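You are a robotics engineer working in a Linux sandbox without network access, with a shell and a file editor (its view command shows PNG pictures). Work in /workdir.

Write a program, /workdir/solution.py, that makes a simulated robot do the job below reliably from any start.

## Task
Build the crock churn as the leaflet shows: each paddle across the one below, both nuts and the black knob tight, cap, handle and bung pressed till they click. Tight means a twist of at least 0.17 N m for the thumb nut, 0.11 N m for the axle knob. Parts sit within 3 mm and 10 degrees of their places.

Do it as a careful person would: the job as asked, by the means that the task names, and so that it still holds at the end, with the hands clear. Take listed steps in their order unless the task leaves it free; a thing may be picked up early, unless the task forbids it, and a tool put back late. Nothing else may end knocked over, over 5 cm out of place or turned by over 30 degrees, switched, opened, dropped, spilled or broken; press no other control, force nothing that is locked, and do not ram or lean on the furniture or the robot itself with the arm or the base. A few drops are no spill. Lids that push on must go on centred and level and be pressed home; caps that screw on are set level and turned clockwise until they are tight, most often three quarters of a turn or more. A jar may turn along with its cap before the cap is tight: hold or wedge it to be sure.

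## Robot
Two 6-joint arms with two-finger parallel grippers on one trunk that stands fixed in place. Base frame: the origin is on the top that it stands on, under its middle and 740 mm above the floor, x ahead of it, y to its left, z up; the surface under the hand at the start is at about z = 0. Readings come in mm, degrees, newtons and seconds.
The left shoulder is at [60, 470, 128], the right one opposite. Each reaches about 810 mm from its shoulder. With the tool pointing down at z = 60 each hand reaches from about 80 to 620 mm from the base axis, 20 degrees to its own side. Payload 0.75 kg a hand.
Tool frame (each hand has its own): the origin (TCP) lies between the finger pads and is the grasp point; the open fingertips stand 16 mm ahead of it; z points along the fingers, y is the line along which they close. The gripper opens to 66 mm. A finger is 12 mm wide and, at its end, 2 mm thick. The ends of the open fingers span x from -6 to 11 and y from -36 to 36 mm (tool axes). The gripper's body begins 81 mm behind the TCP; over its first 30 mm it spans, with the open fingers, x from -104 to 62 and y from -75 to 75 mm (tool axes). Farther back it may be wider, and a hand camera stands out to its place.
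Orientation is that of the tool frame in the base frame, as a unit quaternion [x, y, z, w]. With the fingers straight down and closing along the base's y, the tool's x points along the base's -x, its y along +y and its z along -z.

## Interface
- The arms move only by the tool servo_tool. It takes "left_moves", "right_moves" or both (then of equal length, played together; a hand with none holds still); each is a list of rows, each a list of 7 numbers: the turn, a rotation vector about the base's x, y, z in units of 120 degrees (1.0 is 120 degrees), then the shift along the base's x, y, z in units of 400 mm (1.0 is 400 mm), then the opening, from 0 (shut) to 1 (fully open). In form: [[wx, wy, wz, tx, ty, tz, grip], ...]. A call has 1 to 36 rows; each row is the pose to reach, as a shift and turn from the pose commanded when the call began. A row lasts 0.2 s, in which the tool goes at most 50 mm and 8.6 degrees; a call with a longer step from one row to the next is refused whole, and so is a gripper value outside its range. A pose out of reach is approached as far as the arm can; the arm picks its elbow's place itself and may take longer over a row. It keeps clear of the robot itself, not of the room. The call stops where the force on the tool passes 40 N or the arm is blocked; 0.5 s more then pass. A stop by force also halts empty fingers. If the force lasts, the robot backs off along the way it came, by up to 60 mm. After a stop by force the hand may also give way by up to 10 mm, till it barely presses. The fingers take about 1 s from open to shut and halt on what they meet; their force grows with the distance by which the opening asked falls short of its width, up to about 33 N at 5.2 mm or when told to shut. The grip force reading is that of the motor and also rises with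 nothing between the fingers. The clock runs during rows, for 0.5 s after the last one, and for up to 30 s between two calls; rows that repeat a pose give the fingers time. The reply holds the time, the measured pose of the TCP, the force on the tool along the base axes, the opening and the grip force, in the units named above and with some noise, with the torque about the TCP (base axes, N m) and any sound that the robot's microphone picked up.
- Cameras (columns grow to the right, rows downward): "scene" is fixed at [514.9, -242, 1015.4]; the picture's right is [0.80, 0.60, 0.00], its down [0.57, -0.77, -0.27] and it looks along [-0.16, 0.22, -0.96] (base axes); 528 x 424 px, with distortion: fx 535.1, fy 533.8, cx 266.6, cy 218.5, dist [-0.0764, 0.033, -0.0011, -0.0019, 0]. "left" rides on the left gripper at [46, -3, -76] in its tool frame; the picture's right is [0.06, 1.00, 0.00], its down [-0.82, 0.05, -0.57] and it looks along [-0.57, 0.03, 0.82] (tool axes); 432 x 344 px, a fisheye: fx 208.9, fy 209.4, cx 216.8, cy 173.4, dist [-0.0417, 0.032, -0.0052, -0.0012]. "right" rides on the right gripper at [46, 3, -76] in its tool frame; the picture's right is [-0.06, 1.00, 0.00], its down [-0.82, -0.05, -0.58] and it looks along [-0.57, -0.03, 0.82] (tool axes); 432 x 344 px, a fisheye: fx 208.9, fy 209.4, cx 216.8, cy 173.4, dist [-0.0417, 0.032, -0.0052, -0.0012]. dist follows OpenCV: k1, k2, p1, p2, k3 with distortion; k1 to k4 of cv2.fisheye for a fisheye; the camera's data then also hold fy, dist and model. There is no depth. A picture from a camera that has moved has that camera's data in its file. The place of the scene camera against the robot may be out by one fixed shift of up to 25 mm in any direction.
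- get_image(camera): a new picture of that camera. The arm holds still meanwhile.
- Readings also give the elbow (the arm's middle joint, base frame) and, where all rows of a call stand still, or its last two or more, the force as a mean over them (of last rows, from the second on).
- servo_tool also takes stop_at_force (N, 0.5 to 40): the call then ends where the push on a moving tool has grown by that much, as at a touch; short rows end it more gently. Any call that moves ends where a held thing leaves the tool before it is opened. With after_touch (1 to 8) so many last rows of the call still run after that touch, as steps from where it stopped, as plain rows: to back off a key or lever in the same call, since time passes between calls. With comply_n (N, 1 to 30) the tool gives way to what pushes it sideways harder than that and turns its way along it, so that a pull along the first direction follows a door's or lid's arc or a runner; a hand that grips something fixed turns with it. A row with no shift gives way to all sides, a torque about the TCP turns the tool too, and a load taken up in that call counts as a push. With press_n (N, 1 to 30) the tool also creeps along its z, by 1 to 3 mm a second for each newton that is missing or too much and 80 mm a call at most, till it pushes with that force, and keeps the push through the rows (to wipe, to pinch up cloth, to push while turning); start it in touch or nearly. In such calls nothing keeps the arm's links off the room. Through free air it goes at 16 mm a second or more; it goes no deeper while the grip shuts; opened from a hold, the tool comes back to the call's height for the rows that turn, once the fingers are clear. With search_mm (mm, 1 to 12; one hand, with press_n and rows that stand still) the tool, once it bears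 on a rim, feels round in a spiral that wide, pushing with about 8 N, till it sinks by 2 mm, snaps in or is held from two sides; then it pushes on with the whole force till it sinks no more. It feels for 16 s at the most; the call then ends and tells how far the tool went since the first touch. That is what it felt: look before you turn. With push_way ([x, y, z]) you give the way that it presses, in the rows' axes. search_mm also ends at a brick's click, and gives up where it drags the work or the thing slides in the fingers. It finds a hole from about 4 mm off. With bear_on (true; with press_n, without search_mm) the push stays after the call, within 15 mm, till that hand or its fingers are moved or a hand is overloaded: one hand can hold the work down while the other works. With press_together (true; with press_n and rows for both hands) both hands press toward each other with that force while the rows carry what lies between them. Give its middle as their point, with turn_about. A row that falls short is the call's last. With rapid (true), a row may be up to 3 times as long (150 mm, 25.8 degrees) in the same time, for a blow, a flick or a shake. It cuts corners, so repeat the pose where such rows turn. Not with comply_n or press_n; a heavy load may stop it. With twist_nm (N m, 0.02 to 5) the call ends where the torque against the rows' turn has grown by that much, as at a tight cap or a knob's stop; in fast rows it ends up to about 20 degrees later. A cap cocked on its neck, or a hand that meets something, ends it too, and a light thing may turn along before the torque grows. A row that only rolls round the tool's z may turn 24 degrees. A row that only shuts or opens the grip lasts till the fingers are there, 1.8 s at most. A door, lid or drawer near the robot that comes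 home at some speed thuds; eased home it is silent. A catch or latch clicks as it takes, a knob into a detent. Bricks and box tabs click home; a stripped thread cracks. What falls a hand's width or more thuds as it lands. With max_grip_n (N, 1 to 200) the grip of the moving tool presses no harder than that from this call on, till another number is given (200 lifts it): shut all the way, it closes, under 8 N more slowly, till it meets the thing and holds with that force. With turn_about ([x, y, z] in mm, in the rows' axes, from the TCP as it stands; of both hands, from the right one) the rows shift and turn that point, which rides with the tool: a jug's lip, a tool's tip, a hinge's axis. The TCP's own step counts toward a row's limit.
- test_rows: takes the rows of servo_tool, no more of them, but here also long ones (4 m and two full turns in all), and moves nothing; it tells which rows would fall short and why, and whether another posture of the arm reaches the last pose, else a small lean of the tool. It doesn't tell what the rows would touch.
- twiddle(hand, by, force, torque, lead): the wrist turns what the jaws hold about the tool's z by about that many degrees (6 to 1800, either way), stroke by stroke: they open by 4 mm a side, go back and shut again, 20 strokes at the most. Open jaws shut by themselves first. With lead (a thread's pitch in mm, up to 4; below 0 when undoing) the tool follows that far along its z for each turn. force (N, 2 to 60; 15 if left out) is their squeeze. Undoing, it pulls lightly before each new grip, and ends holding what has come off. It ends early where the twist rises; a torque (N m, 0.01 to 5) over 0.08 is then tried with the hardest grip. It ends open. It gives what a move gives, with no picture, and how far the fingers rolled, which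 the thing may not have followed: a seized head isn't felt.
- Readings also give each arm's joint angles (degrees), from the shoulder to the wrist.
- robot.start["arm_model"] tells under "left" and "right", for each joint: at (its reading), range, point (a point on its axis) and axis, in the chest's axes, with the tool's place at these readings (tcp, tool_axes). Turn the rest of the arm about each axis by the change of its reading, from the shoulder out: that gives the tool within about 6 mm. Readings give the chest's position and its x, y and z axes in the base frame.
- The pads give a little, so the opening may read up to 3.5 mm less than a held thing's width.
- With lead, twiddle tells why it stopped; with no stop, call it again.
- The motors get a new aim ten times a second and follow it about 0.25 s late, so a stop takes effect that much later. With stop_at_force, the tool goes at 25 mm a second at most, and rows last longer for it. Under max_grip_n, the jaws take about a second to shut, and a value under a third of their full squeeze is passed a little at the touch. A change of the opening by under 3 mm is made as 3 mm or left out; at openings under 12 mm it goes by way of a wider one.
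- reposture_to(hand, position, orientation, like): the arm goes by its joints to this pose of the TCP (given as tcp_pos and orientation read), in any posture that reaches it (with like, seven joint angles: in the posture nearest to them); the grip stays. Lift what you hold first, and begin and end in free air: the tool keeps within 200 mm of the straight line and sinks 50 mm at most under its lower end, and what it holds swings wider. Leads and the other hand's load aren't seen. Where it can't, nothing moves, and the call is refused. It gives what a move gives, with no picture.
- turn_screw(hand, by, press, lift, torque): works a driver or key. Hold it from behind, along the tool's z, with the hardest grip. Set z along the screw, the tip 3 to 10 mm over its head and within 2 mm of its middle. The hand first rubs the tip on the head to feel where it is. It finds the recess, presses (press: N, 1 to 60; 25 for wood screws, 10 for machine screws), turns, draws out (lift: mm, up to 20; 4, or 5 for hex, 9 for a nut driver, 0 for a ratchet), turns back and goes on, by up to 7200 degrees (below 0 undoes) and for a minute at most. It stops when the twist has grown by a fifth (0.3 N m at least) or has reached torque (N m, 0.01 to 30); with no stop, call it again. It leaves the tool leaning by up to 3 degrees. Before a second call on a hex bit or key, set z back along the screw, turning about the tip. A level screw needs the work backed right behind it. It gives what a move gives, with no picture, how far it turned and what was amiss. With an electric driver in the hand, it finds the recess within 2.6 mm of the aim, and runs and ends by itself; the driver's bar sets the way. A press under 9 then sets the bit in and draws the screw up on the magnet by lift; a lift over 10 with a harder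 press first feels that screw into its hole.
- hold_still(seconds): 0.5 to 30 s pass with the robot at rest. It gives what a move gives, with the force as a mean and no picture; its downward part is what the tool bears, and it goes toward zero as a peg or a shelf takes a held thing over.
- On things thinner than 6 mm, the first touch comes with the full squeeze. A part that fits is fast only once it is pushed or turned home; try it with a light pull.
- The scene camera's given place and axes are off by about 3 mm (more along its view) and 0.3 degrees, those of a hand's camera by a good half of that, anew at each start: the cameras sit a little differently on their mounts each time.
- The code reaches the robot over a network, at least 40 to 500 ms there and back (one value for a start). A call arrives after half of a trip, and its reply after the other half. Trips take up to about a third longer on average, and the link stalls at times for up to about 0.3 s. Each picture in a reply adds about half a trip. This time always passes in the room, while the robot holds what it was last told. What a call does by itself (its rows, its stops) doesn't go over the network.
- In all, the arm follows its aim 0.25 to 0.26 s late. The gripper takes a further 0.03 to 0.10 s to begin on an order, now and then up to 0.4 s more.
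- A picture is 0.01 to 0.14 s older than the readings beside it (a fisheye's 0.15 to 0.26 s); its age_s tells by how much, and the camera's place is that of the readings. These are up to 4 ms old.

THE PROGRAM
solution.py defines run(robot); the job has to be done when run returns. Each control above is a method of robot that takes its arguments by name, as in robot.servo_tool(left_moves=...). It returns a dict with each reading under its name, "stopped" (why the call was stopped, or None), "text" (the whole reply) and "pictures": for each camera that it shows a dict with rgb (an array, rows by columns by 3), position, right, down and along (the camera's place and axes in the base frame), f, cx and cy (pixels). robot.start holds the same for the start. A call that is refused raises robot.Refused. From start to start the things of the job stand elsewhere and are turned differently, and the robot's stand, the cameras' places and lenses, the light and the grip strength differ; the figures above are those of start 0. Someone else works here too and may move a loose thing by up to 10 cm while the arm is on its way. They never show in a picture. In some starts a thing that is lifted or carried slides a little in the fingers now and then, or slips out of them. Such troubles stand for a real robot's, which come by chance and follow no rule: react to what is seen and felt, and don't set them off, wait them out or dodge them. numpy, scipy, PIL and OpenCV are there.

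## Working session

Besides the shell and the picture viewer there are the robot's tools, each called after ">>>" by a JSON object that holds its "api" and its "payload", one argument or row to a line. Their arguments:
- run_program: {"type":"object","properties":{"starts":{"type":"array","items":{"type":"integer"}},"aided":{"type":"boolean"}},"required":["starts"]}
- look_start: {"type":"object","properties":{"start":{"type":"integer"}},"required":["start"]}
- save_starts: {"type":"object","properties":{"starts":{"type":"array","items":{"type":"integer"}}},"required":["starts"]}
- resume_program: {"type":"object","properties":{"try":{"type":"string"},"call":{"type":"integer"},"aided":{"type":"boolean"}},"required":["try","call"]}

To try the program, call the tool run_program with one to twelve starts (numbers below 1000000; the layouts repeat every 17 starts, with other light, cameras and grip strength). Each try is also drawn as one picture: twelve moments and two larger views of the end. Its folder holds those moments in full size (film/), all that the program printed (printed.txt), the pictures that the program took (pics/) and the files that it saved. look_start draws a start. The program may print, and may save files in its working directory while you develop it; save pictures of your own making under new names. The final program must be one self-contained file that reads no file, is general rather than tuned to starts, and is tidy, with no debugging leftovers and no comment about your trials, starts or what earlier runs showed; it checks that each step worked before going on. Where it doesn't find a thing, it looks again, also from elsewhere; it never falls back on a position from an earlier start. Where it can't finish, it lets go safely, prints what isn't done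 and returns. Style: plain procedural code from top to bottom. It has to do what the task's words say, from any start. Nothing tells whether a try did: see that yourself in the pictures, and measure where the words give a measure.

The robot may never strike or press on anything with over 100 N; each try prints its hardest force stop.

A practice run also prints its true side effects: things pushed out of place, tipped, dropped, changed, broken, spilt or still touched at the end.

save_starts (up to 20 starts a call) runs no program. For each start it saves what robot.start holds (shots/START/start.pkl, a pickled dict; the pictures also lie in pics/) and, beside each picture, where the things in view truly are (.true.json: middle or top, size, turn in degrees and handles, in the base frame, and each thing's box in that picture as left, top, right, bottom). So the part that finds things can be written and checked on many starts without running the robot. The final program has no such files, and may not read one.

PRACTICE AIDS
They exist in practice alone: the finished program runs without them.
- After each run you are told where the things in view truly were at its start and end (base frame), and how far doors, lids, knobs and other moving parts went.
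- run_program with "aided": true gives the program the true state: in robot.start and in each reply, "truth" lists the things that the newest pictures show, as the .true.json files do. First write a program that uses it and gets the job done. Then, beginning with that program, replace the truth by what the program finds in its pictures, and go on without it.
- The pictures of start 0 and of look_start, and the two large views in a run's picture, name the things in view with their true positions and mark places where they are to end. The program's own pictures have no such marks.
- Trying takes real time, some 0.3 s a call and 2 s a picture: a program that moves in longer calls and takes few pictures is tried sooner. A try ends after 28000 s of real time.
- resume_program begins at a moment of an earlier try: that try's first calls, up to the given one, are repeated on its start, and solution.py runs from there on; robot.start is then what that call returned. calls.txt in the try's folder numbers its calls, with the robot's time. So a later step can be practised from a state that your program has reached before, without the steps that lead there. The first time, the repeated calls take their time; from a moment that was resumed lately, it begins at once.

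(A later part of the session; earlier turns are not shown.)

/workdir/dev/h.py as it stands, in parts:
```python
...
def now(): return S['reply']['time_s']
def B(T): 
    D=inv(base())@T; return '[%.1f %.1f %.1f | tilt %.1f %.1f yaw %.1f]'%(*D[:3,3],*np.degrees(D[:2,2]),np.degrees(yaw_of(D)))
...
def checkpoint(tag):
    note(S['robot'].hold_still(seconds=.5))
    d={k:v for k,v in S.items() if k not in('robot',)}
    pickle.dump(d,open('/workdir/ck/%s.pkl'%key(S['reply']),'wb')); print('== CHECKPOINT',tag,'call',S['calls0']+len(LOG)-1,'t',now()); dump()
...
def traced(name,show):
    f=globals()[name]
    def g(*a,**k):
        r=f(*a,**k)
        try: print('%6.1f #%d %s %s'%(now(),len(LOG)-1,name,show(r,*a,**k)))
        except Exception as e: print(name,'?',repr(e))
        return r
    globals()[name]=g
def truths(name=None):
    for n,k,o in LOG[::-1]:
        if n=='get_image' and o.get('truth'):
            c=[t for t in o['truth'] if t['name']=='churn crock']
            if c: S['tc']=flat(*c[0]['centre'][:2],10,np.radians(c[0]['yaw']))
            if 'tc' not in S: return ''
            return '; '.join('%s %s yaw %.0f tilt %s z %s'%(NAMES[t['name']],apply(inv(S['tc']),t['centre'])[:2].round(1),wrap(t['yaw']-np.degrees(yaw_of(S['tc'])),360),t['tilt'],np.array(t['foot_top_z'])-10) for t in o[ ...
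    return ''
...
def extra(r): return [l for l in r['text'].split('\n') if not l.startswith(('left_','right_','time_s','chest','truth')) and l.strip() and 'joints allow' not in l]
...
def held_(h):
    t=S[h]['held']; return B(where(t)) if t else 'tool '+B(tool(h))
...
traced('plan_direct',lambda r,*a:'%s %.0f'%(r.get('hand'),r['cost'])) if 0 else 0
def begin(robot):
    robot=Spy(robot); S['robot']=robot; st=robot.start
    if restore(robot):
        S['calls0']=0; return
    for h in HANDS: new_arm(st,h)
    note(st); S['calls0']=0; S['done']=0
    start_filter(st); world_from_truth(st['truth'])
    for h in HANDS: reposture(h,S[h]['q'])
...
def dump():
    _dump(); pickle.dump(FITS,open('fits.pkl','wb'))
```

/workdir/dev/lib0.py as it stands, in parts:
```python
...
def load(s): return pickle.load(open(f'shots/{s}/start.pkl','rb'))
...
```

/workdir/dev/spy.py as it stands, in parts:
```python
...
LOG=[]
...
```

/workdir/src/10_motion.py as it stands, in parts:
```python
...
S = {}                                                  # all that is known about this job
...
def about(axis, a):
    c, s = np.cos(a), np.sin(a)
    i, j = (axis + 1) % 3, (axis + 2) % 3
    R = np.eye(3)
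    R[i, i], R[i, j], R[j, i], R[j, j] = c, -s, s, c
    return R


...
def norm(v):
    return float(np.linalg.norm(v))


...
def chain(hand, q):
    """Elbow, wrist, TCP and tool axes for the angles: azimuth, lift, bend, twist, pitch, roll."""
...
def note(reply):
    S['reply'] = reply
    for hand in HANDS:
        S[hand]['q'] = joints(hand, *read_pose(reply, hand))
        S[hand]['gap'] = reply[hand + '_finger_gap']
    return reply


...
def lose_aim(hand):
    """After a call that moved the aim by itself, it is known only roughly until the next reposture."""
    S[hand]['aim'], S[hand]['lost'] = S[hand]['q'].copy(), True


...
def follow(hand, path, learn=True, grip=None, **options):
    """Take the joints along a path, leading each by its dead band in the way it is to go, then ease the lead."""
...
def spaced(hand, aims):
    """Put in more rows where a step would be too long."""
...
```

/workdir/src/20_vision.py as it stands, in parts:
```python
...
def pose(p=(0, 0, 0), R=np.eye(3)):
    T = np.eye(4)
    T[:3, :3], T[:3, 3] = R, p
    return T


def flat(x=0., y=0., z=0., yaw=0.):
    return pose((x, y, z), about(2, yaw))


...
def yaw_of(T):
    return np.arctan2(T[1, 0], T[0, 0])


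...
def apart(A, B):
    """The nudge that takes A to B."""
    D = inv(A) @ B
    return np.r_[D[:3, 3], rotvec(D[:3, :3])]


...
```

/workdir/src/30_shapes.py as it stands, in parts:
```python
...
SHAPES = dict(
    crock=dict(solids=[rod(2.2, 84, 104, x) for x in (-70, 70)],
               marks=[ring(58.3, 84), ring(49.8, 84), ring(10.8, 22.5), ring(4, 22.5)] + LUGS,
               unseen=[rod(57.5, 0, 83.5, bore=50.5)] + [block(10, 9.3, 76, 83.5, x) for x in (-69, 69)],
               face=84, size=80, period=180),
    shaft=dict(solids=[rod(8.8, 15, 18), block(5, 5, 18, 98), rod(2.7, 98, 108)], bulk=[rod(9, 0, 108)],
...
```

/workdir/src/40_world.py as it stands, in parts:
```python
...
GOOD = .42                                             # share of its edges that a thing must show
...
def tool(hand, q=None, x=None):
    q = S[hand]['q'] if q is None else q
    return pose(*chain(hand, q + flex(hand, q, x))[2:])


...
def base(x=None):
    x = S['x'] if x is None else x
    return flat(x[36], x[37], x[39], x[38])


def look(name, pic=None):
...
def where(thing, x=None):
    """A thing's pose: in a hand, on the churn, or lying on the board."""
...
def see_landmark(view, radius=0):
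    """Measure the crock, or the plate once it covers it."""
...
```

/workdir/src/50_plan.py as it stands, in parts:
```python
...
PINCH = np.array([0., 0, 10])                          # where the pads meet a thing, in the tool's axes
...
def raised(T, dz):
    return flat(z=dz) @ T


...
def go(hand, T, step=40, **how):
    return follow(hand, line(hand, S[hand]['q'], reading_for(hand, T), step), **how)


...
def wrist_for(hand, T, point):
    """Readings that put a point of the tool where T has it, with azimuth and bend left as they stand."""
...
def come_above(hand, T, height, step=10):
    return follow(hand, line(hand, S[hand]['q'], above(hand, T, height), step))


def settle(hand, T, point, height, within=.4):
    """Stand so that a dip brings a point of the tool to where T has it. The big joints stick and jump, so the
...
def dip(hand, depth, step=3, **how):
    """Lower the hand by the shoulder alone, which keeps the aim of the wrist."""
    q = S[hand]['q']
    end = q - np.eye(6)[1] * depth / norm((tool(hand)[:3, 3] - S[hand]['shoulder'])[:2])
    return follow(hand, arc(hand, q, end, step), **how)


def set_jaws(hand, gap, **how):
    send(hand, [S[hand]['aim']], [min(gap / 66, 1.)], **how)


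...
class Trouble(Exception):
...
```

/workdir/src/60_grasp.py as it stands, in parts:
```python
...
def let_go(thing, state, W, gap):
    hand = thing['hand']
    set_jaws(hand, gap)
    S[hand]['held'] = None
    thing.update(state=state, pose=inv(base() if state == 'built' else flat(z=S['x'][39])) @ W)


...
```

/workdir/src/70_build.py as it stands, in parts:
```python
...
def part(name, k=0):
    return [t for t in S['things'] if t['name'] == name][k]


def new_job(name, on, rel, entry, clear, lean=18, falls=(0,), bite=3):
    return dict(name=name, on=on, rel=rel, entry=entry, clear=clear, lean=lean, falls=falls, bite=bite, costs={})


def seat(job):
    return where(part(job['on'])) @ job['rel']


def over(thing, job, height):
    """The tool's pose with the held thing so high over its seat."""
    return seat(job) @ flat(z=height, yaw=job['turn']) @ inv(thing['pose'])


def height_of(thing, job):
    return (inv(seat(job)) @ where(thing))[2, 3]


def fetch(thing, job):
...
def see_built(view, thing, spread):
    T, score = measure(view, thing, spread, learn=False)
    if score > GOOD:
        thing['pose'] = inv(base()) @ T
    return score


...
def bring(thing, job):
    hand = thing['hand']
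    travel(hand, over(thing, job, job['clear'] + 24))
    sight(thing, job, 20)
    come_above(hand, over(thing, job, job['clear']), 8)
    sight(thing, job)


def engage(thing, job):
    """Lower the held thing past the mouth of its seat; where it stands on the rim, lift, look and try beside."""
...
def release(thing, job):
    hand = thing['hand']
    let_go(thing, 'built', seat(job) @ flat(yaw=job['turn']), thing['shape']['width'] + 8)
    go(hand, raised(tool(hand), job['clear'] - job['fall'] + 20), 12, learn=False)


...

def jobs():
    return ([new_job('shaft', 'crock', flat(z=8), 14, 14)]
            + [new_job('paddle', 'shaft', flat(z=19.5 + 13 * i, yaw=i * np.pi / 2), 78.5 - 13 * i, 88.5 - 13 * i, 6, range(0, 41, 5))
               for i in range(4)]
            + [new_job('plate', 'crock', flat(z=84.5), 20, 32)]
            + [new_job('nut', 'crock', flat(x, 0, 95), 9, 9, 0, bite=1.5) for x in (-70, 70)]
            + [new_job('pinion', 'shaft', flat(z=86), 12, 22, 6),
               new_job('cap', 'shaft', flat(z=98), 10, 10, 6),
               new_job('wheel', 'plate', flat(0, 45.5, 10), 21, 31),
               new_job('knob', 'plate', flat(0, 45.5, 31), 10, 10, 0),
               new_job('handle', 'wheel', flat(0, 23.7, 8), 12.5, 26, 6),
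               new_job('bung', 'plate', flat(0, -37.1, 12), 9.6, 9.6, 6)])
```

>>> {"api": "resume_program", "payload": {
  "try": "013_start1",
  "call": 383,
  "aided": true
}}

```text
start 1: the program ran to its end; ended at 596 s after 32 calls; force stops 0; side effects: none; picture: runs/014_start1/film.png
truly, at the start (base frame, mm): churn crock middle [322.0, -60.0, 62.0], turned 135.0 degrees; dasher shaft middle [184.0, 7.0, 64.0], turned 135.0 degrees; churn paddle middle [598.0, -216.0, 17.0], turned 135.0 degrees; churn paddle middle [509.0, -127.0, 17.0], turned 135.0 degrees; churn paddle middle [641.0, -172.0, 17.0], turned 135.0 degrees; churn paddle middle [553.0, -83.0, 17.0], turned 135.0 degrees; gear plate middle [470.0, -251.0, 42.0], turned 135.0 degrees; brass pinion middle [269.0, 92.0, 16.0], turned 135.0 degrees; crank wheel middle [110.0, 110.0, 21.0], turned 135.0 degrees; thumb nut middle [318.0, 141.0, 16.0], turned 135.0 degrees; thumb nut middle [274.0, 185.0, 16.0], turned 135.0 degrees; shaft cap middle [225.0, 136.0, 17.0], turned 135.0 degrees; axle knob middle [230.0, 230.0, 16.0], turned 135.0 degrees; crank handle middle [187.0, 272.0, 35.0], turned 135.0 degrees; cork bung middle [159.0, 202.0, 21.0], turned 135.0 degrees; crock churn leaflet middle [162.0, -227.0, 133.0], turned 136.0 degrees
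truly, at the end (base frame, mm): churn crock middle [325.0, -62.0, 62.0], turned 137.0 degrees; dasher shaft middle [325.0, -62.0, 72.0], turned 133.0 degrees; churn paddle middle [325.0, -62.0, 83.0], turned -134.0 degrees; gear plate middle [324.0, -62.0, 115.0], turned 136.0 degrees; brass pinion middle [269.0, 92.0, 16.0], turned 135.0 degrees; crank wheel middle [110.0, 110.0, 21.0], turned 135.0 degrees; thumb nut middle [376.0, -110.0, 111.0], turned 24.0 degrees; thumb nut middle [274.0, 186.0, 16.0], turned 135.0 degrees; shaft cap middle [225.0, 136.0, 17.0], turned 135.0 degrees; axle knob middle [230.0, 230.0, 16.0], turned 135.0 degrees; crank handle middle [187.0, 273.0, 35.0], turned 135.0 degrees; cork bung middle [159.0, 202.0, 21.0], turned 135.0 degrees; crock churn board middle [350.0, -31.0, 13.0], turned 135.0 degrees; crock churn leaflet middle [162.0, -227.0, 133.0], turned 136.0 degrees
107.6] 
584.0 #13 roll roll -0.5 lag [ 0.37  1.   -0.58  0.37 -0.11  0.48] Tz 0.300 F [-3.4, -5.6, -0.8] gap 22.7 gf 10.4 tool [-73.3 -1.5 112.0 | tilt -0.1 0.6 yaw 97.4] 
TRUTH nut [-70.   -0.7] yaw -104 tilt 0 z [ 95. 107.]; nut [ 210.  135.0 [323. -62.]
585.3 #15 roll roll 9.3 lag [ 0.39  0.95 -0.66  0.37 -0.05  0.68] Tz 0.350 F [3.2, 0.5, 2.6] gap 23.2 gf 11.5 tool [-73.4 -1.4 112.1 | tilt -0.1 0.6 yaw 87.6] 
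TRUTH nut [-70.   -0.7] yaw -109 tilt 0 z [ 95. 107.]; nut [ 210.  135.0 [323. -62.]
586.5 #17 roll roll 19.3 lag [ 0.36  1.01 -0.62  0.43 -0.35  0.67] Tz 0.370 F [3.9, 2.9, 5.3] gap 23.8 gf 13.9 tool [-73.4 -0.5 111.8 | tilt -0.2 0.9 yaw 77.6] 
TRUTH nut [-70.   -0.7] yaw -112 tilt 0 z [ 95. 107.]; nut [ 210.  135.0 [323. -62.]
588.1 #19 roll roll 29.8 lag [ 0.38  0.97 -0.68  0.12 -0.68  0.2 ] Tz 0.100 F [4.6, 3.1, 4.5] gap 23.8 gf 12.0 tool [-72.6 1.0 111.9 | tilt 0.1 1.3 yaw 67.1] 
TRUTH nut [-70.   -0.7] yaw -112 tilt 0 z [ 95. 107.]; nut [ 210.7 135.0 [324. -62.]
589.3 #21 roll roll 39.5 lag [ 0.37  1.01 -0.6  -0.   -0.44  0.5 ] Tz 0.150 F [-4.5, -6.5, 0.3] gap 23.2 gf 9.5 tool [-72.1 -0.2 111.9 | tilt 0.2 1.0 yaw 57.3] 
TRUTH nut [-69.3  -0.2] yaw -112 tilt 0 z [ 95. 107.]; nut [ 209.  136.0 [325. -62.]
590.5 #23 roll roll 49.4 lag [ 0.35  0.95 -0.7   0.09 -0.14  0.59] Tz 0.170 F [0.9, -1.0, 0.1] gap 22.6 gf 11.7 tool [-72.2 -0.8 111.9 | tilt 0.2 0.7 yaw 47.5] 
TRUTH nut [-69.3  -0.2] yaw -112 tilt 0 z [ 95. 107.]; nut [ 209.  136.0 [325. -62.]
591.6 #25 roll roll 59.3 lag [ 0.36  0.89 -0.8   0.05  0.    0.73] Tz 0.330 F [5.3, 5.1, 3.5] gap 23.0 gf 13.5 tool [-72.1 -0.9 111.9 | tilt 0.2 0.6 yaw 37.6] 
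TRUTH nut [-69.3  -0.2] yaw -112 tilt 0 z [ 95. 107.]; nut [ 209.  136.0 [325. -62.]
592.8 #27 roll roll 69.7 lag [ 0.12  0.97 -0.77 -0.02 -0.    0.32] Tz 0.140 F [4.5, 3.6, 1.3] gap 22.6 gf 11.6 tool [-69.9 -0.8 111.4 | tilt 0.3 0.7 yaw 27.4] 
TRUTH nut [-69.3   1. ] yaw -113 tilt 0 z [ 95. 107.]; nut [ 206.4 137.0 [325. -62.]
594.6 #29 roll roll 79.8 lag [-0.38  0.97 -0.79 -0.46 -0.08  0.16] Tz 0.040 F [0.6, 3.1, 1.0] gap 18.5 gf 10.3 tool [-64.3 -0.0 111.3 | tilt 0.7 0.8 yaw 17.7] 
TRUTH nut [-70.    0.3] yaw -113 tilt 0 z [ 95. 107.]; nut [ 206.4 137.0 [325. -62.]
 595.7 #31 set_jaws 33.0 -> 33.4 
595.7 #31 open roll 79.8 lag [-0.16  0.92 -0.82 -0.19  0.16  0.22] Tz 0.030 F [-1.0, -0.8, -1.0] gap 33.4 gf 0.0 tool [-66.9 -1.0 111.5 | tilt 0.4 0.5 yaw 17.6] 
TRUTH nut [-70.    0.3] yaw -113 tilt 0 z [ 95. 107.]; nut [ 206.4 137.0 [325. -62.]
```

```bash
cd /workdir && head -16 runs/014_start1/printed.txt | cut -c1-200; python - <<'E'
import pickle
L=pickle.load(open('/workdir/runs/014_start1/log.pkl','rb'))
print(L[13][2]['text'])
print(L[13][2].keys())
E
```

```text
 570.3 #1 set_jaws 0.0 -> 24.1 
570.3 #1 shut roll -119.7 lag [ 0.28  0.9  -0.7   0.4  -0.39 -0.3 ] Tz -0.110 F [1.5, 0.3, 2.2] gap 24.1 gf 10.4 tool [-72.7 0.1 112.2 | tilt -0.2 0.9 yaw -143.3] 
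571.7 #2 roll roll -110.1 lag [ 0.35  0.89 -0.7   0.46 -0.27  0.14] Tz 0.100 F [-6.0, -8.7, -0.8] gap 22.9 gf 10.1 tool [-73.5 -0.4 112.3 | tilt -0.2 0.8 yaw -152.9] 
572.9 #3 roll roll -100.4 lag [ 0.35  0.88 -0.75  0.43 -0.17  0.38] Tz 0.190 F [-1.7, -2.7, -0.3] gap 22.7 gf 9.7 tool [-73.4 -0.6 112.2 | tilt -0.2 0.7 yaw -162.7] 
574.0 #4 roll roll -90.1 lag [ 0.33  0.91 -0.69  0.47 -0.24  0.13] Tz 0.180 F [-1.2, -3.5, -0.2] gap 22.7 gf 9.3 tool [-73.4 -0.6 112.2 | tilt -0.2 0.8 yaw -172.9] 
575.2 #5 roll roll -80.5 lag [ 0.32  0.89 -0.73  0.47 -0.17  0.46] Tz 0.130 F [-2.8, -5.9, -0.5] gap 22.7 gf 10.0 tool [-73.3 -0.7 112.2 | tilt -0.2 0.7 yaw 177.4] 
576.4 #6 roll roll -70.5 lag [ 0.35  0.98 -0.58  0.4  -0.31  0.5 ] Tz 0.140 F [-0.3, -3.5, 0.4] gap 22.7 gf 9.8 tool [-73.3 -0.8 112.2 | tilt -0.2 0.8 yaw 167.4] 
577.5 #7 roll roll -60.2 lag [ 0.35  0.98 -0.59  0.42 -0.26  0.18] Tz 0.140 F [0.3, -1.2, 1.1] gap 22.7 gf 9.9 tool [-73.3 -0.9 112.1 | tilt -0.2 0.8 yaw 157.1] 
578.5 #8 roll roll -50.3 lag [ 0.32  1.01 -0.57  0.46 -0.22  0.27] Tz 0.190 F [-3.5, -6.2, -0.4] gap 22.7 gf 10.1 tool [-73.2 -1.1 112.0 | tilt -0.2 0.7 yaw 147.3] 
579.6 #9 roll roll -40.5 lag [ 0.36  1.08 -0.45  0.39 -0.35  0.51] Tz 0.140 F [0.7, -1.1, -0.6] gap 22.7 gf 10.0 tool [-73.3 -1.2 112.0 | tilt -0.1 0.8 yaw 137.4] 
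580.8 #10 roll roll -30.3 lag [ 0.4   1.11 -0.41  0.33 -0.34  0.33] Tz 0.130 F [3.9, 2.6, 1.6] gap 22.7 gf 9.6 tool [-73.4 -1.4 112.0 | tilt -0.1 0.8 yaw 127.2] 
581.7 #11 roll roll -20.4 lag [ 0.42  1.02 -0.58  0.31 -0.11  0.37] Tz 0.100 F [7.2, 6.8, 4.9] gap 22.7 gf 9.3 tool [-73.4 -1.5 112.0 | tilt -0.0 0.6 yaw 117.2] 
582.9 #12 roll roll -10.8 lag [ 0.43  1.   -0.6   0.28 -0.07  0.76] Tz 0.190 F [-3.8, -4.2, 0.7] gap 22.6 gf 10.0 tool [-73.5 -1.6 112.0 | tilt -0.0 0.6 yaw 107.6] 
584.0 #13 roll roll -0.5 lag [ 0.37  1.   -0.58  0.37 -0.11  0.48] Tz 0.300 F [-3.4, -5.6, -0.8] gap 22.7 gf 10.4 tool [-73.3 -1.5 112.0 | tilt -0.1 0.6 yaw 97.4] 
TRUTH nut [-70.   -0.7] yaw -104 tilt 0 z [ 95. 107.]; nut [ 210.  135.0 [323. -62.]
585.3 #15 roll roll 9.3 lag [ 0.39  0.95 -0.66  0.37 -0.05  0.68] Tz 0.350 F [3.2, 0.5, 2.6] gap 23.2 gf 11.5 tool [-73.4 -1.4 112.1 | tilt -0.1 0.6 yaw 87.6] 
time_s: 584.0
left_tcp_pos: [365.4, 493.8, 246.0]
left_orientation: [-0.001, 1.0, -0.012, 0.004]
left_wrist_force: [0.1, 0.4, -0.5]
left_wrist_torque: [-0.01, -0.02, 0.02]
left_finger_gap: 38.8
left_grip_force: 0.1
left_joint angles: [-5.4, -10.1, 0.0, 97.9, 1.4, 92.1, -5.2]
left_elbow: [65.9, 470.9, 434.1]
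right_tcp_pos: [374.7, -111.2, 121.5]
right_orientation: [-0.421, 0.907, -0.01, -0.002]
right_wrist_force: [-3.4, -5.6, -0.8]
right_wrist_torque: [0.07, -0.01, 0.3]
right_finger_gap: 22.7
right_grip_force: 10.4
right_joint angles: [49.1, 25.8, 0.0, 74.1, -0.9, 80.9, -0.6]
right_elbow: [181.0, -330.9, 372.1]
right joints allow a turn about the tool's z of: [170.0, -170.0]
chest position: [0.1, -0.1, 128.1]
chest axes: [[1.0, 0.0, 0.0], [0.0, 1.0, 0.0], [0.0, 0.0, 1.0]]
dict_keys(['stopped', 'text', 'time_s', 'left_tcp_pos', 'left_orientation', 'left_wrist_force', 'left_wrist_torque', 'left_finger_gap', 'left_grip_force', 'left_joint angles', 'left_elbow', 'right_tcp_pos', 'right_orientation', 'right_wrist_force', 'right_wrist_torque', 'right_finger_gap', 'right_grip_force', 'right_joint angles', 'right_elbow', "right joints allow a turn about the tool's z of", 'chest position', 'chest axes', 'truth', 'pictures'])
```

```bash
cd /workdir && python - <<'E'
import re
s=open('src/70_build.py').read()
s=s.replace('''def jobs():''','''def roll(hand, by, step=22, rest=0, **how):
    """Roll the tool by so many degrees, clockwise from behind. Gives the torque that the motor ends with."""
    aim, n = S[hand]['aim'], int(abs(by) / step) + 1
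    aims = [aim + np.eye(6)[5] * np.radians(by) * min(i + 1, n) / n for i in range(n + rest)]
    rows = [[*(chain(hand, aim)[3][:, 2] * np.degrees(a[5] - aim[5]) / 120).tolist(), 0, 0, 0, S[hand]['grip']] for a in aims]
    reply = note(S['robot'].servo_tool(**{hand + '_moves': rows}, **how))
    S[hand]['aim'] = np.r_[aim[:5], S[hand]['q'][5] if reply['stopped'] else aims[-1][5]]
    return -np.array(reply[hand + '_wrist_torque']) @ chain(hand, aim)[3][:, 2]


def roll_to(hand, angle, **how):
    """Roll the tool to that joint angle, in as many calls as it takes; gives the torque after each."""
    torques = []
    while abs(angle - np.degrees(S[hand]['aim'][5])) > 1:
        torques.append(roll(hand, np.clip(angle - np.degrees(S[hand]['aim'][5]), -109, 109), **how))
        if S['reply']['stopped']:
            break
    return torques


def straddle(thing, job):
    """Set the open fingers evenly round a part that sits on its thread."""
    hand = thing['hand']
    view = look(hand)
    see_landmark(view)
    if see_built(view, thing, np.array([1.5, 1.5, 1.5, .02, .02, .01])) < GOOD:
        raise Trouble('the %s is not on its thread' % thing['name'])
    T = pose(np.r_[where(thing)[:2, 3], seat(job)[2, 3] + 20], about(2, yaw_of(tool(hand))) @ about(0, np.pi))
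    off = apart(tool(hand), T)
    if norm(off[:2]) > 4 or abs(off[2]) > 2 or norm(off[3:]) > np.radians(1.8):
        go(hand, raised(tool(hand), 18), 9, learn=False)
        come_above(hand, T, 10)
        settle(hand, T, PINCH, 10)
        dip(hand, (tool(hand) - T)[2, 3], learn=False)
    elif norm(off[:2]) > .9:
        follow(hand, [S[hand]['q'] + (wrist_for(hand, T, PINCH) - S[hand]['q']) * (0, 0, 0, 1, 1, 0)] * 2, learn=False)


def tighten(hand, twist, friction):
    """Turn on in small steps till the twist is reached; false if the part runs on freely."""
    felt = []
    while len(felt) < 14 and S[hand]['aim'][5] < 2.85:
        felt.append(roll(hand, 4, rest=3) - friction)
        if np.mean(felt[-2:]) > twist and len(felt) > 1 or felt[-1] > 1.3 * twist:
            return True
        if len(felt) > 5 and max(felt[-3:]) < .07:
            break
    return False


def screw_on(thing, job):
    hand, gap = thing['hand'], thing['shape']['width'] + 12
    bring(thing, job)
    engage(thing, job)
    let_go(thing, 'built', seat(job) @ flat(z=height_of(thing, job)), gap)
    friction = []
    for _ in range(20):
        friction += [-t for t in roll_to(hand, -160)]
        straddle(thing, job)
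        set_jaws(hand, 0, max_grip_n=12)
        roll_to(hand, 120, twist_nm=.12)
        if S['reply']['stopped']:
            set_jaws(hand, 0, max_grip_n=20)
            if tighten(hand, job['twist'], np.median(friction)):
                break
        set_jaws(hand, gap)
    else:
        raise Trouble('the %s does not get tight' % thing['name'])
    set_jaws(hand, gap, max_grip_n=200)
    go(hand, raised(tool(hand), 30), 10, learn=False)


def press(hand):
    """Push down, harder each time, till something clicks."""
    for force in (12, 20, 30):
        reply = send(hand, [S[hand]['aim']] * 15, press_n=force, push_way=[0, 0, -1])
        lose_aim(hand)
        if 'click' in reply['text']:
            return True
    return False


def press_on(thing, job):
    bring(thing, job)
    engage(thing, job)
    if not press(thing['hand']):
        raise Trouble('the %s does not click' % thing['name'])
    release(thing, job)


def jobs():''')
s=s.replace("def new_job(name, on, rel, entry, clear, lean=18, falls=(0,), bite=3):\n    return dict(name=name, on=on, rel=rel, entry=entry, clear=clear, lean=lean, falls=falls, bite=bite, costs={})",
"def new_job(how, name, on, rel, entry, clear, lean=18, falls=(0,), bite=3, twist=0.):\n    return dict(locals(), costs={})")
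i=s.index('def jobs():')
s=s[:i]+'''def jobs():
    return ([new_job(slide_on, 'shaft', 'crock', flat(z=8), 14, 14)]
            + [new_job(slide_on, 'paddle', 'shaft', flat(z=19.5 + 13 * i, yaw=i * np.pi / 2), 78.5 - 13 * i, 88.5 - 13 * i, 6,
                       range(0, 41, 5)) for i in range(4)]
            + [new_job(slide_on, 'plate', 'crock', flat(z=84.5), 20, 32)]
            + [new_job(screw_on, 'nut', 'crock', flat(x, 0, 94.5), 9.5, 9.5, 0, bite=1.5, twist=.24) for x in (-70, 70)]
            + [new_job(slide_on, 'pinion', 'shaft', flat(z=86), 12, 22, 6),
               new_job(press_on, 'cap', 'shaft', flat(z=98), 10, 10, 6),
               new_job(slide_on, 'wheel', 'plate', flat(0, 45.5, 10), 21, 31),
               new_job(screw_on, 'knob', 'plate', flat(0, 45.5, 31), 10, 10, 0, bite=1.5, twist=.17),
               new_job(press_on, 'handle', 'wheel', flat(0, 23.7, 8), 12.5, 26, 6),
               new_job(press_on, 'bung', 'plate', flat(0, -37.1, 12), 9.6, 9.6, 6)])
'''
open('src/70_build.py','w').write(s)
h=open('dev/h.py').read()
h=h.replace("def begin(robot):",'''def _roll(r,hand,by,**k):
    R=S['reply']; arm=S[hand]
    return 'by %.0f roll %.1f Tz %.2f gap %.1f gf %.1f tool %s %s'%(by,np.degrees(arm['q'][5]),r,arm['gap'],R[hand+'_grip_force'],B(tool(hand)),extra(R) or '')
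traced('roll',_roll)
traced('straddle',lambda r,t,j:'tool %s TRUTH %s crock %s %.0f'%(B(tool(t['hand'])),truths(t['name'])[:60],S['tc'][:2,3],np.degrees(yaw_of(S['tc']))))
_send=send
def send(hand,aims,grips=None,**k):
    r=_send(hand,aims,grips,**k)
    if 'press_n' in k: print('%6.1f #%d press %s %s F %s gap %.1f %s'%(now(),len(LOG)-1,k['press_n'],held_(hand),r[hand+'_wrist_force'],S[hand]['gap'],extra(r)))
    return r
def begin(robot):''')
open('dev/h.py','w').write(h)
E
cat > dev/e12.py <<'E'
def run(robot):
    begin(robot)
    try:
        if S['landmark']['name']=='crock' and S['done']>=6:
            S['things'].append(dict(name='rack',shape=SHAPES['rack'],pose=flat(z=-10)@base()@flat(-240,30,12),state='fixed'))
            pl=part('plate'); v=look(pl['hand']); see_built(v,pl,np.array([1,1,1,.01,.01,.02]))
            S['landmark']=pl
        for n,job in enumerate(jobs()):
            if n<S['done'] or n in SKIP: continue
            thing=min([t for t in S['things'] if t['name']==job['name'] and t['state']=='lying'],key=lambda t:norm((where(t)-seat(job))[:2,3]))
            print('-----',n,job['name'])
            fetch(thing,job)
            job['how'](thing,job)
            v=look(thing['hand']); print('TRUTH',truths(job['name'])); see_landmark(v)
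            S['done']=n+1; checkpoint(job['name'])
    except Exception: print(traceback.format_exc())
    dump()
SKIP=(6,7)
E
./mk e12
```

```text
(no output)
```

>>> {"api": "resume_program", "payload": {
  "try": "010_start1",
  "call": 227,
  "aided": true
}}

```text
start 1: the program ran to its end; ended at 543 s after 99 calls; force stops 0; side effects: cc pinion is still touched; cc cap is still touched; picture: runs/015_start1/film.png
truly, at the start (base frame, mm): churn crock middle [322.0, -60.0, 62.0], turned 135.0 degrees; dasher shaft middle [184.0, 7.0, 64.0], turned 135.0 degrees; churn paddle middle [598.0, -216.0, 17.0], turned 135.0 degrees; churn paddle middle [509.0, -127.0, 17.0], turned 135.0 degrees; churn paddle middle [641.0, -172.0, 17.0], turned 135.0 degrees; churn paddle middle [553.0, -83.0, 17.0], turned 135.0 degrees; gear plate middle [470.0, -251.0, 42.0], turned 135.0 degrees; brass pinion middle [269.0, 92.0, 16.0], turned 135.0 degrees; crank wheel middle [110.0, 110.0, 21.0], turned 135.0 degrees; thumb nut middle [318.0, 141.0, 16.0], turned 135.0 degrees; thumb nut middle [274.0, 185.0, 16.0], turned 135.0 degrees; shaft cap middle [225.0, 136.0, 17.0], turned 135.0 degrees; axle knob middle [230.0, 230.0, 16.0], turned 135.0 degrees; crank handle middle [187.0, 272.0, 35.0], turned 135.0 degrees; cork bung middle [159.0, 202.0, 21.0], turned 135.0 degrees; crock churn leaflet middle [162.0, -227.0, 133.0], turned 136.0 degrees
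truly, at the end (base frame, mm): churn crock middle [322.0, -60.0, 62.0], turned 135.0 degrees; gear plate middle [322.0, -58.0, 115.0], turned 135.0 degrees; brass pinion middle [323.0, -55.0, 111.0], turned -47.0 degrees; crank wheel middle [110.0, 110.0, 21.0], turned 135.0 degrees; thumb nut middle [318.0, 142.0, 16.0], turned 135.0 degrees; thumb nut middle [274.0, 185.0, 16.0], turned 135.0 degrees; shaft cap middle [322.0, -53.0, 125.0], turned 77.0 degrees; axle knob middle [230.0, 230.0, 16.0], turned 135.0 degrees; crank handle middle [187.0, 272.0, 35.0], turned 135.0 degrees; cork bung middle [159.0, 202.0, 21.0], turned 135.0 degrees; crock churn board middle [350.0, -32.0, 13.0], turned 135.0 degrees; crock churn leaflet middle [162.0, -227.0, 133.0], turned 136.0 degrees
aw -15.3] F [-1.1, 2.3, 1.2] 
 481.8 #67 set_jaws 0.0 -> 16.3 
 484.0 #68 go left miss [-2.5  0.5 -1. ] F [2.7, -6.4, -3.1] [211.1 -74.6 29.2 | tilt 0.5 -0.1 yaw -0.5] 
 484.0 #69 see_held cap 0.55 [-1.38 -0.1  17.02] rot [ -1.5  -0.2 -14.7] gap 16.3
 486.7 #70 travel left miss [-0.7 -0.6  1.4]
 488.7 #71 go left miss [ 0.9  0.7 -0.4] F [0.0, 1.1, 0.3] [193.7 37.1 3.6 | tilt -0.2 -0.1 yaw -30.3] 
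 490.6 #72 go left miss [1.  0.5 6.2] F [-1.0, -1.1, 12.9] [193.6 37.0 3.2 | tilt 0.3 -0.3 yaw -30.4] 
 491.6 #73 set_jaws 31.5 -> 31.1 
 493.8 #74 go left miss [ 4.3  1.3 -3.7] F [0.4, 0.2, -2.3]  
 499.0 #76 travel left miss [-0.2 -2.1  6.1]
 505.8 #78 travel right miss [ -0.8  -1.9 -10.8]
 505.8 #79 see_lying cap True 0.62 [185.7 43.3 0.0 | tilt 0.0 0.0 yaw -30.5]
 507.5 #80 come_above dq [ 0.35  0.21 -0.04 -0.04  0.24  0.13]
 507.5 #81 see_lying cap True 0.61 [186.0 43.3 0.0 | tilt 0.0 0.0 yaw -30.6]
 509.5 #82 settle 0.19 askew [-0.7 -0.2  0. ]
 511.7 #83 dip 19.5 -> tool [185.0 42.7 16.9 | tilt -0.9 -0.5 yaw 135.0] F [-0.4, -0.4, -0.6] 
 512.9 #84 set_jaws 0.0 -> 16.4 
 515.0 #85 go right miss [ 3.7 -2.5  5.4] F [2.1, 12.7, -0.3] [190.2 40.3 36.5 | tilt -1.4 0.5 yaw -30.8] 
 515.0 #86 see_held cap 0.48 [-0.48  0.23 17.6 ] rot [ -2.4   0.3 165.5] gap 16.4
 518.5 #87 travel right miss [-1.2  0.2  1.4]
 518.5 #88 see_held cap 0.41 [-0.48  0.23 17.6 ] rot [ -2.4   0.3 165.5] gap 16.4
 518.5 #88 see_landmark 0.73 [322.4 -59.9 135.2  11.3]
 518.5 #88 see_built shaft 0.60 [0.5 -0.4 8.1 | tilt 0.5 0.1 yaw -2.4]
 520.3 #89 come_above dq [ 0.19  0.13  0.67  0.07 -0.13  0.06]
 520.3 #90 see_held cap 0.38 [-0.48  0.23 17.6 ] rot [ -2.4   0.3 165.5] gap 16.4
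 520.3 #90 see_landmark 0.73 [322.4 -59.9 135.2  10.8]
 520.3 #90 see_built shaft 0.00 [0.5 -0.4 8.1 | tilt 0.5 0.1 yaw -2.4]
 530.2 #95 settle 0.89 askew [-0.2  0.5 -0. ]
 532.6 #96 dip 14.3 -> [1.5 0.8 110.5 | tilt 0.8 -0.3 yaw -62.4] F [-4.4, -7.9, -2.0] 
 536.1 #97 press 12 [2.6 -4.2 106.8 | tilt 0.2 1.9 yaw -62.4] F [3.8, 6.4, 14.8] gap 16.4 ['heard: snap']
 539.7 #98 press 20 [3.1 -5.2 105.8 | tilt -0.1 2.9 yaw -62.3] F [2.3, 3.5, 23.0] gap 15.8 []
 543.2 #99 press 30 [3.2 -5.8 105.8 | tilt -0.3 3.7 yaw -62.4] F [1.4, 1.3, 34.9] gap 15.8 []
Traceback (most recent call last):
  File "solution.py", line 1273, in run
    job['how'](thing,job)
    ~~~~~~~~~~^^^^^^^^^^^
  File "solution.py", line 1136, in press_on
    raise Trouble('the %s does not click' % thing['name'])
<run_path>.Trouble: the cap does not click
```

```bash
cd /workdir && head -60 runs/015_start1/printed.txt | cut -c1-200
```

```text
restore /workdir/ck/363.90_369.0_348.1.pkl [363.9 369.  347.9]
 363.9 #1 see_built plate 0.80 [0.0 0.7 84.9 | tilt -0.2 -0.4 yaw 0.0]
----- 8 pinion
 369.3 #3 travel right miss [-1.8 -2.4  4.3]
 374.0 #5 travel left miss [-3.9 -1.7 -2.5]
 374.0 #6 see_lying pinion True 0.73 [152.9 -72.7 0.0 | tilt 0.0 0.0 yaw 2.4]
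 375.7 #7 come_above dq [-0.34  0.26  0.46 -0.11 -0.39 -0.18]
 375.7 #8 see_lying pinion True 0.71 [151.1 -74.9 0.0 | tilt 0.0 0.0 yaw 2.6]
 384.5 #12 settle 0.45 askew [-0.2  0.1  0. ]
 386.7 #13 dip 14.7 -> tool [151.4 -74.9 20.2 | tilt -0.6 0.3 yaw 21.0] F [-3.6, 6.1, 0.7] 
 387.8 #14 set_jaws 0.0 -> 26.9 
 389.8 #15 go left miss [ 1.7 -1.  -2.4] F [0.3, 0.5, -2.6] [152.9 -76.0 25.4 | tilt -0.9 0.3 yaw 2.7] 
 389.8 #16 see_held pinion 0.64 [-0.55  0.11 19.14] rot [ 1.1  0.2 17.1] gap 26.9
 394.2 #17 travel left miss [ 2.5 -0.9 -1.4]
 395.7 #18 go left miss [-1.3 -1.   1.7] F [1.1, -3.3, 0.6] [191.4 35.5 5.7 | tilt 0.4 -0.2 yaw -75.0] 
 397.7 #19 go left miss [-2.1 -0.8  6. ] F [0.1, 4.4, 5.3] [190.6 35.7 3.0 | tilt 0.6 -0.2 yaw -75.2] 
 398.6 #20 set_jaws 42.0 -> 41.4 
 400.8 #21 go left miss [ 3.8  4.4 -0.1] F [0.1, 0.1, -2.7]  
 405.9 #23 travel left miss [-2.7  1.1 -0. ]
 412.9 #25 travel right miss [ -1.4  -2.2 -11.1]
 412.9 #26 see_lying pinion True 0.75 [183.7 40.8 0.0 | tilt 0.0 0.0 yaw -77.8]
 414.6 #27 come_above dq [ 0.33  0.19 -0.39  0.03 -0.15 -0.13]
 414.6 #28 see_lying pinion True 0.78 [184.6 39.7 0.0 | tilt 0.0 0.0 yaw -79.3]
 424.5 #33 settle 1.20 askew [-0.7 -0.   0. ]
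 426.7 #34 dip 18.3 -> tool [184.6 40.6 17.3 | tilt -0.3 -0.4 yaw 154.2] F [0.1, -0.1, -0.1] 
 427.8 #35 set_jaws 0.0 -> 26.9 
 430.0 #36 go right miss [ 0.5  2.3 -0.5] F [-0.3, 2.0, -3.5] [185.5 41.9 30.2 | tilt -0.3 -0.3 yaw -78.8] 
 430.0 #37 see_held pinion 0.69 [ 0.01  0.12 18.88] rot [   0.6    0.7 -125.7] gap 26.9
 435.6 #39 travel right miss [-1.7  1.   1.7]
 435.6 #40 see_held pinion 0.66 [-0.02  0.12 18.43] rot [  -0.6    0.6 -125.4] gap 26.9
 435.6 #40 see_landmark 0.67 [322.6 -59.8 135.2   9. ]
 435.6 #40 see_built shaft 0.37 [0.6 -0.3 8.0 | tilt 0.5 0.4 yaw -1.9]
 437.4 #41 come_above dq [ 0.13 -0.48 -0.02 -0.05  0.22  0.26]
 437.4 #42 see_held pinion 0.69 [ 0.    0.11 18.14] rot [  -1.1    0.7 -125. ] gap 26.9
 437.4 #42 see_landmark 0.66 [322.4 -60.  135.2  10. ]
 437.4 #42 see_built shaft 0.41 [0.6 -0.3 8.0 | tilt 0.5 0.4 yaw -1.9]
 447.7 #47 settle 1.28 askew [-0.2 -0.4  0. ]
 450.7 #48 dip 21.3 -> [1.4 0.1 95.1 | tilt 0.6 -0.8 yaw 178.1] F [-2.8, -3.8, -1.0] 
 452.1 #49 go right miss [-0.3 -0.7  3. ] F [2.1, 2.7, 7.7] [1.1 -0.8 94.1 | tilt 0.5 -0.3 yaw 178.1] 
 453.3 #50 set_jaws 36.0 -> 35.8 
 455.5 #51 go right miss [ 1.3 -2.4  3.2] F [1.7, 2.7, 0.6]  
TRUTH pinion [2.1 0.7] yaw 179 tilt 0 z [ 95. 107.]
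 455.5 #52 see_landmark 0.72 [322.5 -59.8 135.2  10.8]
== CHECKPOINT pinion call 53 t 456.6
----- 9 cap
 461.9 #55 travel right miss [-1.  -1.5  3.7]
 466.2 #57 travel left miss [-0.5 -0.2  0.1]
 466.2 #58 see_lying cap True 0.55 [214.9 -74.4 0.0 | tilt 0.0 0.0 yaw -0.3]
 467.9 #59 come_above dq [-0.34 -0.29 -0.5   0.01 -0.08 -0.11]
 467.9 #60 see_lying cap True 0.62 [214.8 -75.5 0.0 | tilt 0.0 0.0 yaw -0.4]
 478.4 #65 settle 1.20 askew [-0.2 -0.4  0. ]
 480.6 #66 dip 16.8 -> tool [215.8 -75.9 17.8 | tilt 0.6 -0.1 yaw -15.3] F [-1.1, 2.3, 1.2] 
 481.8 #67 set_jaws 0.0 -> 16.3 
 484.0 #68 go left miss [-2.5  0.5 -1. ] F [2.7, -6.4, -3.1] [211.1 -74.6 29.2 | tilt 0.5 -0.1 yaw -0.5] 
 484.0 #69 see_held cap 0.55 [-1.38 -0.1  17.02] rot [ -1.5  -0.2 -14.7] gap 16.3
 486.7 #70 travel left miss [-0.7 -0.6  1.4]
 488.7 #71 go left miss [ 0.9  0.7 -0.4] F [0.0, 1.1, 0.3] [193.7 37.1 3.6 | tilt -0.2 -0.1 yaw -30.3] 
 490.6 #72 go left miss [1.  0.5 6.2] F [-1.0, -1.1, 12.9] [193.6 37.0 3.2 | tilt 0.3 -0.3 yaw -30.4] 
 491.6 #73 set_jaws 31.5 -> 31.1 
 493.8 #74 go left miss [ 4.3  1.3 -3.7] F [0.4, 0.2, -2.3]  
```

View /workdir/runs/015_start1/film.png

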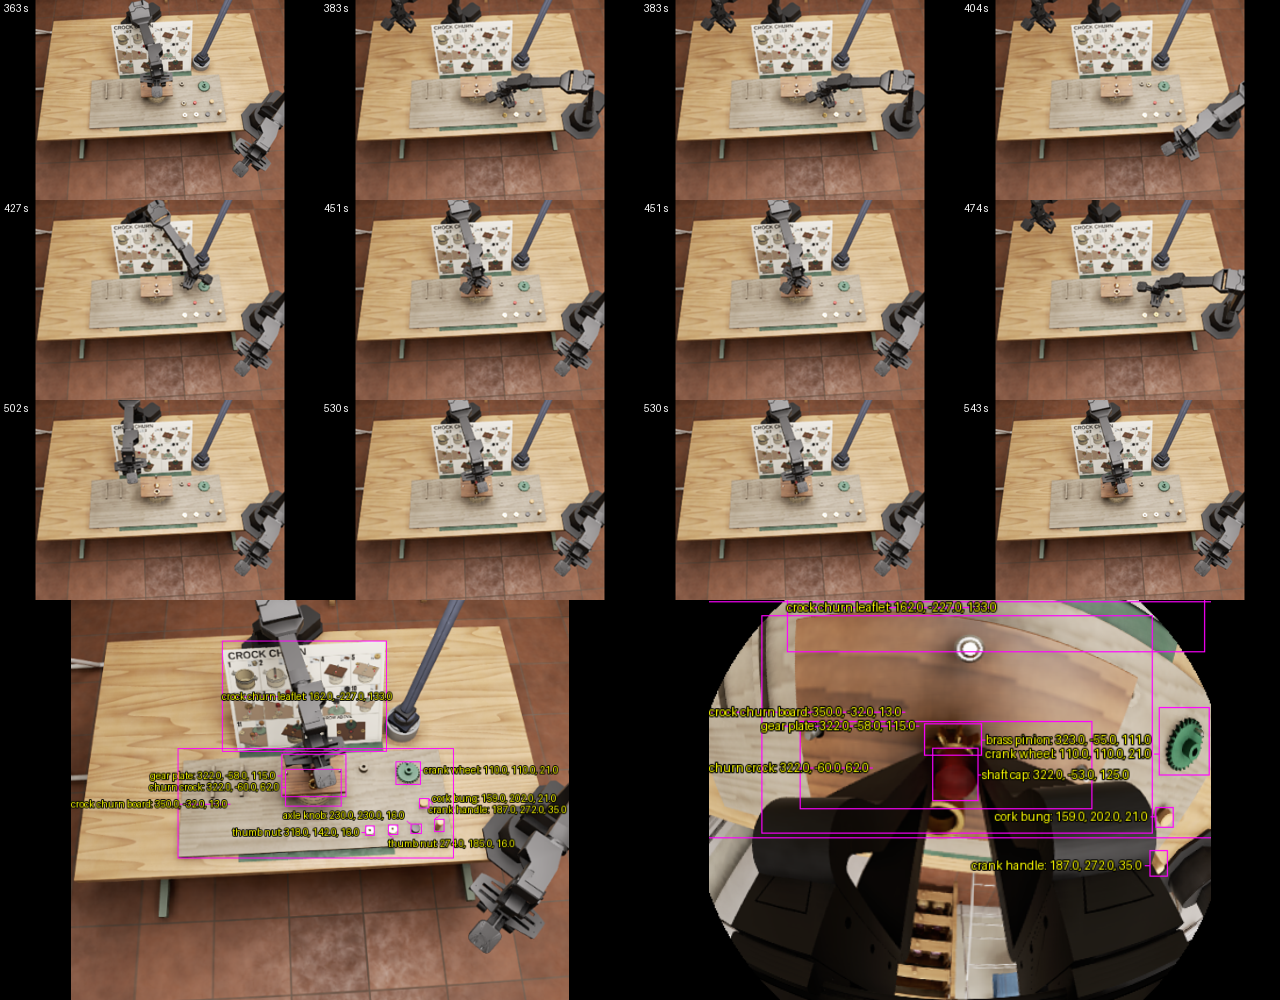

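```bash
cd /workdir && python - <<'E'
import pickle
L=pickle.load(open('/workdir/runs/015_start1/log.pkl','rb'))
print({k:v for k,v in L[97][2].items() if k not in('text','truth','pictures') and not k.startswith(('left','right','chest'))})
s=open('src/70_build.py').read()
a=s.index('def press(hand):'); b=s.index('def jobs():')
s=s[:a]+'''def bear_down(hand, force):
    """Lead shoulder and elbow so that the tool bears straight down with about that force; the wrist keeps its aim."""
    arm = S[hand]
    lever = np.array([chain(hand, arm['q'] + e)[2][2] - chain(hand, arm['q'])[2][2] for e in np.eye(6)[1:3] * 1e-5]) / 1e-2
    aim = arm['aim'].copy()
    aim[1:3] = arm['q'][1:3] + arm['lag'][1:3, 0] - force * lever / STIFFNESS
    return send(hand, spaced(hand, list(np.linspace(arm['aim'], aim, 5)[1:])) + [aim] * 2)


def press_on(thing, job):
    hand = thing['hand']
    bring(thing, job)
    S['clicked'] = False
    engage(thing, job)
    for force in range(4, 80, 4):
        reply = bear_down(hand, force)
        if S['clicked'] and not TEST or reply['stopped'] or reply[hand + '_wrist_force'][2] > 33:
            break
    bear_down(hand, 0)
    if not S['clicked']:
        raise Trouble('the %s does not click' % thing['name'])
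    release(thing, job)


def mesh_on(thing, job):
    """Slide the wheel on; where its teeth stand on the pinion's, rock it till it sinks."""
    hand = thing['hand']
    bring(thing, job)
    engage(thing, job)
    go(hand, raised(tool(hand), -3 - height_of(thing, job)), 4, learn=False)
    for by in (6, -12, 18, -24, 30, -36, 42):
        if height_of(thing, job) < 5:
            break
        roll(hand, by, 4)
    go(hand, over(thing, job, -3), 3, learn=False)
    release(thing, job)


'''+s[b:]
s=s.replace("new_job(slide_on, 'wheel'","new_job(mesh_on, 'wheel'")
open('src/70_build.py','w').write(s)
m=open('src/10_motion.py').read()
m=m.replace("S = {}  ","STIFFNESS = 160                                         # of shoulder and elbow, in N m a radian\nS = {}  ")
m=m.replace("    S['reply'] = reply\n","    S['reply'] = reply\n    S['clicked'] = S.get('clicked') or any(word in str(reply.get('heard')) for word in ('click', 'snap'))\n")
open('src/10_motion.py','w').write(m)
h=open('dev/h.py').read()
h=h.replace("def begin(robot):","traced('bear_down',lambda r,h,f:'%s %s F %s gap %.1f %s'%(f,held_(h),r[h+'_wrist_force'],S[h]['gap'],extra(r) or ''))\nTEST=False\ndef begin(robot):")
open('dev/h.py','w').write(h)
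E
cat > dev/e12.py <<'E'
def run(robot):
    global TEST
    begin(robot)
    for n,job in enumerate(jobs()):
        if n<S['done'] or n in SKIP: continue
        try:
            if S['landmark']['name']=='crock' and n>=6:
                if not [t for t in S['things'] if t['name']=='rack']: S['things'].append(dict(name='rack',shape=SHAPES['rack'],pose=flat(z=-10)@base()@flat(-240,30,12),state='fixed'))
                pl=part('plate'); v=look(pl['hand']); see_built(v,pl,np.array([1,1,1,.01,.01,.02]))
                S['landmark']=pl
            thing=min([t for t in S['things'] if t['name']==job['name'] and t['state']=='lying'],key=lambda t:norm((where(t)-seat(job))[:2,3]))
            print('-----',n,job['name']); TEST=job['name']=='bung'
            fetch(thing,job)
            job['how'](thing,job)
        except Exception:
            print(traceback.format_exc())
            try:
                look(thing['hand']); print('TRUTH',truths(job['name']))
                set_jaws(thing['hand'],thing['shape']['width']+10,max_grip_n=200); release(thing,job)
            except Exception: print(traceback.format_exc()); break
        v=look(thing['hand']); print('TRUTH',truths(job['name'])); see_landmark(v)
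        S['done']=n+1; checkpoint(job['name'])
    dump()
SKIP=(7,)
E
./mk e12
```

```text
{'stopped': None, 'time_s': 536.1, 'heard': 'snap'}
```

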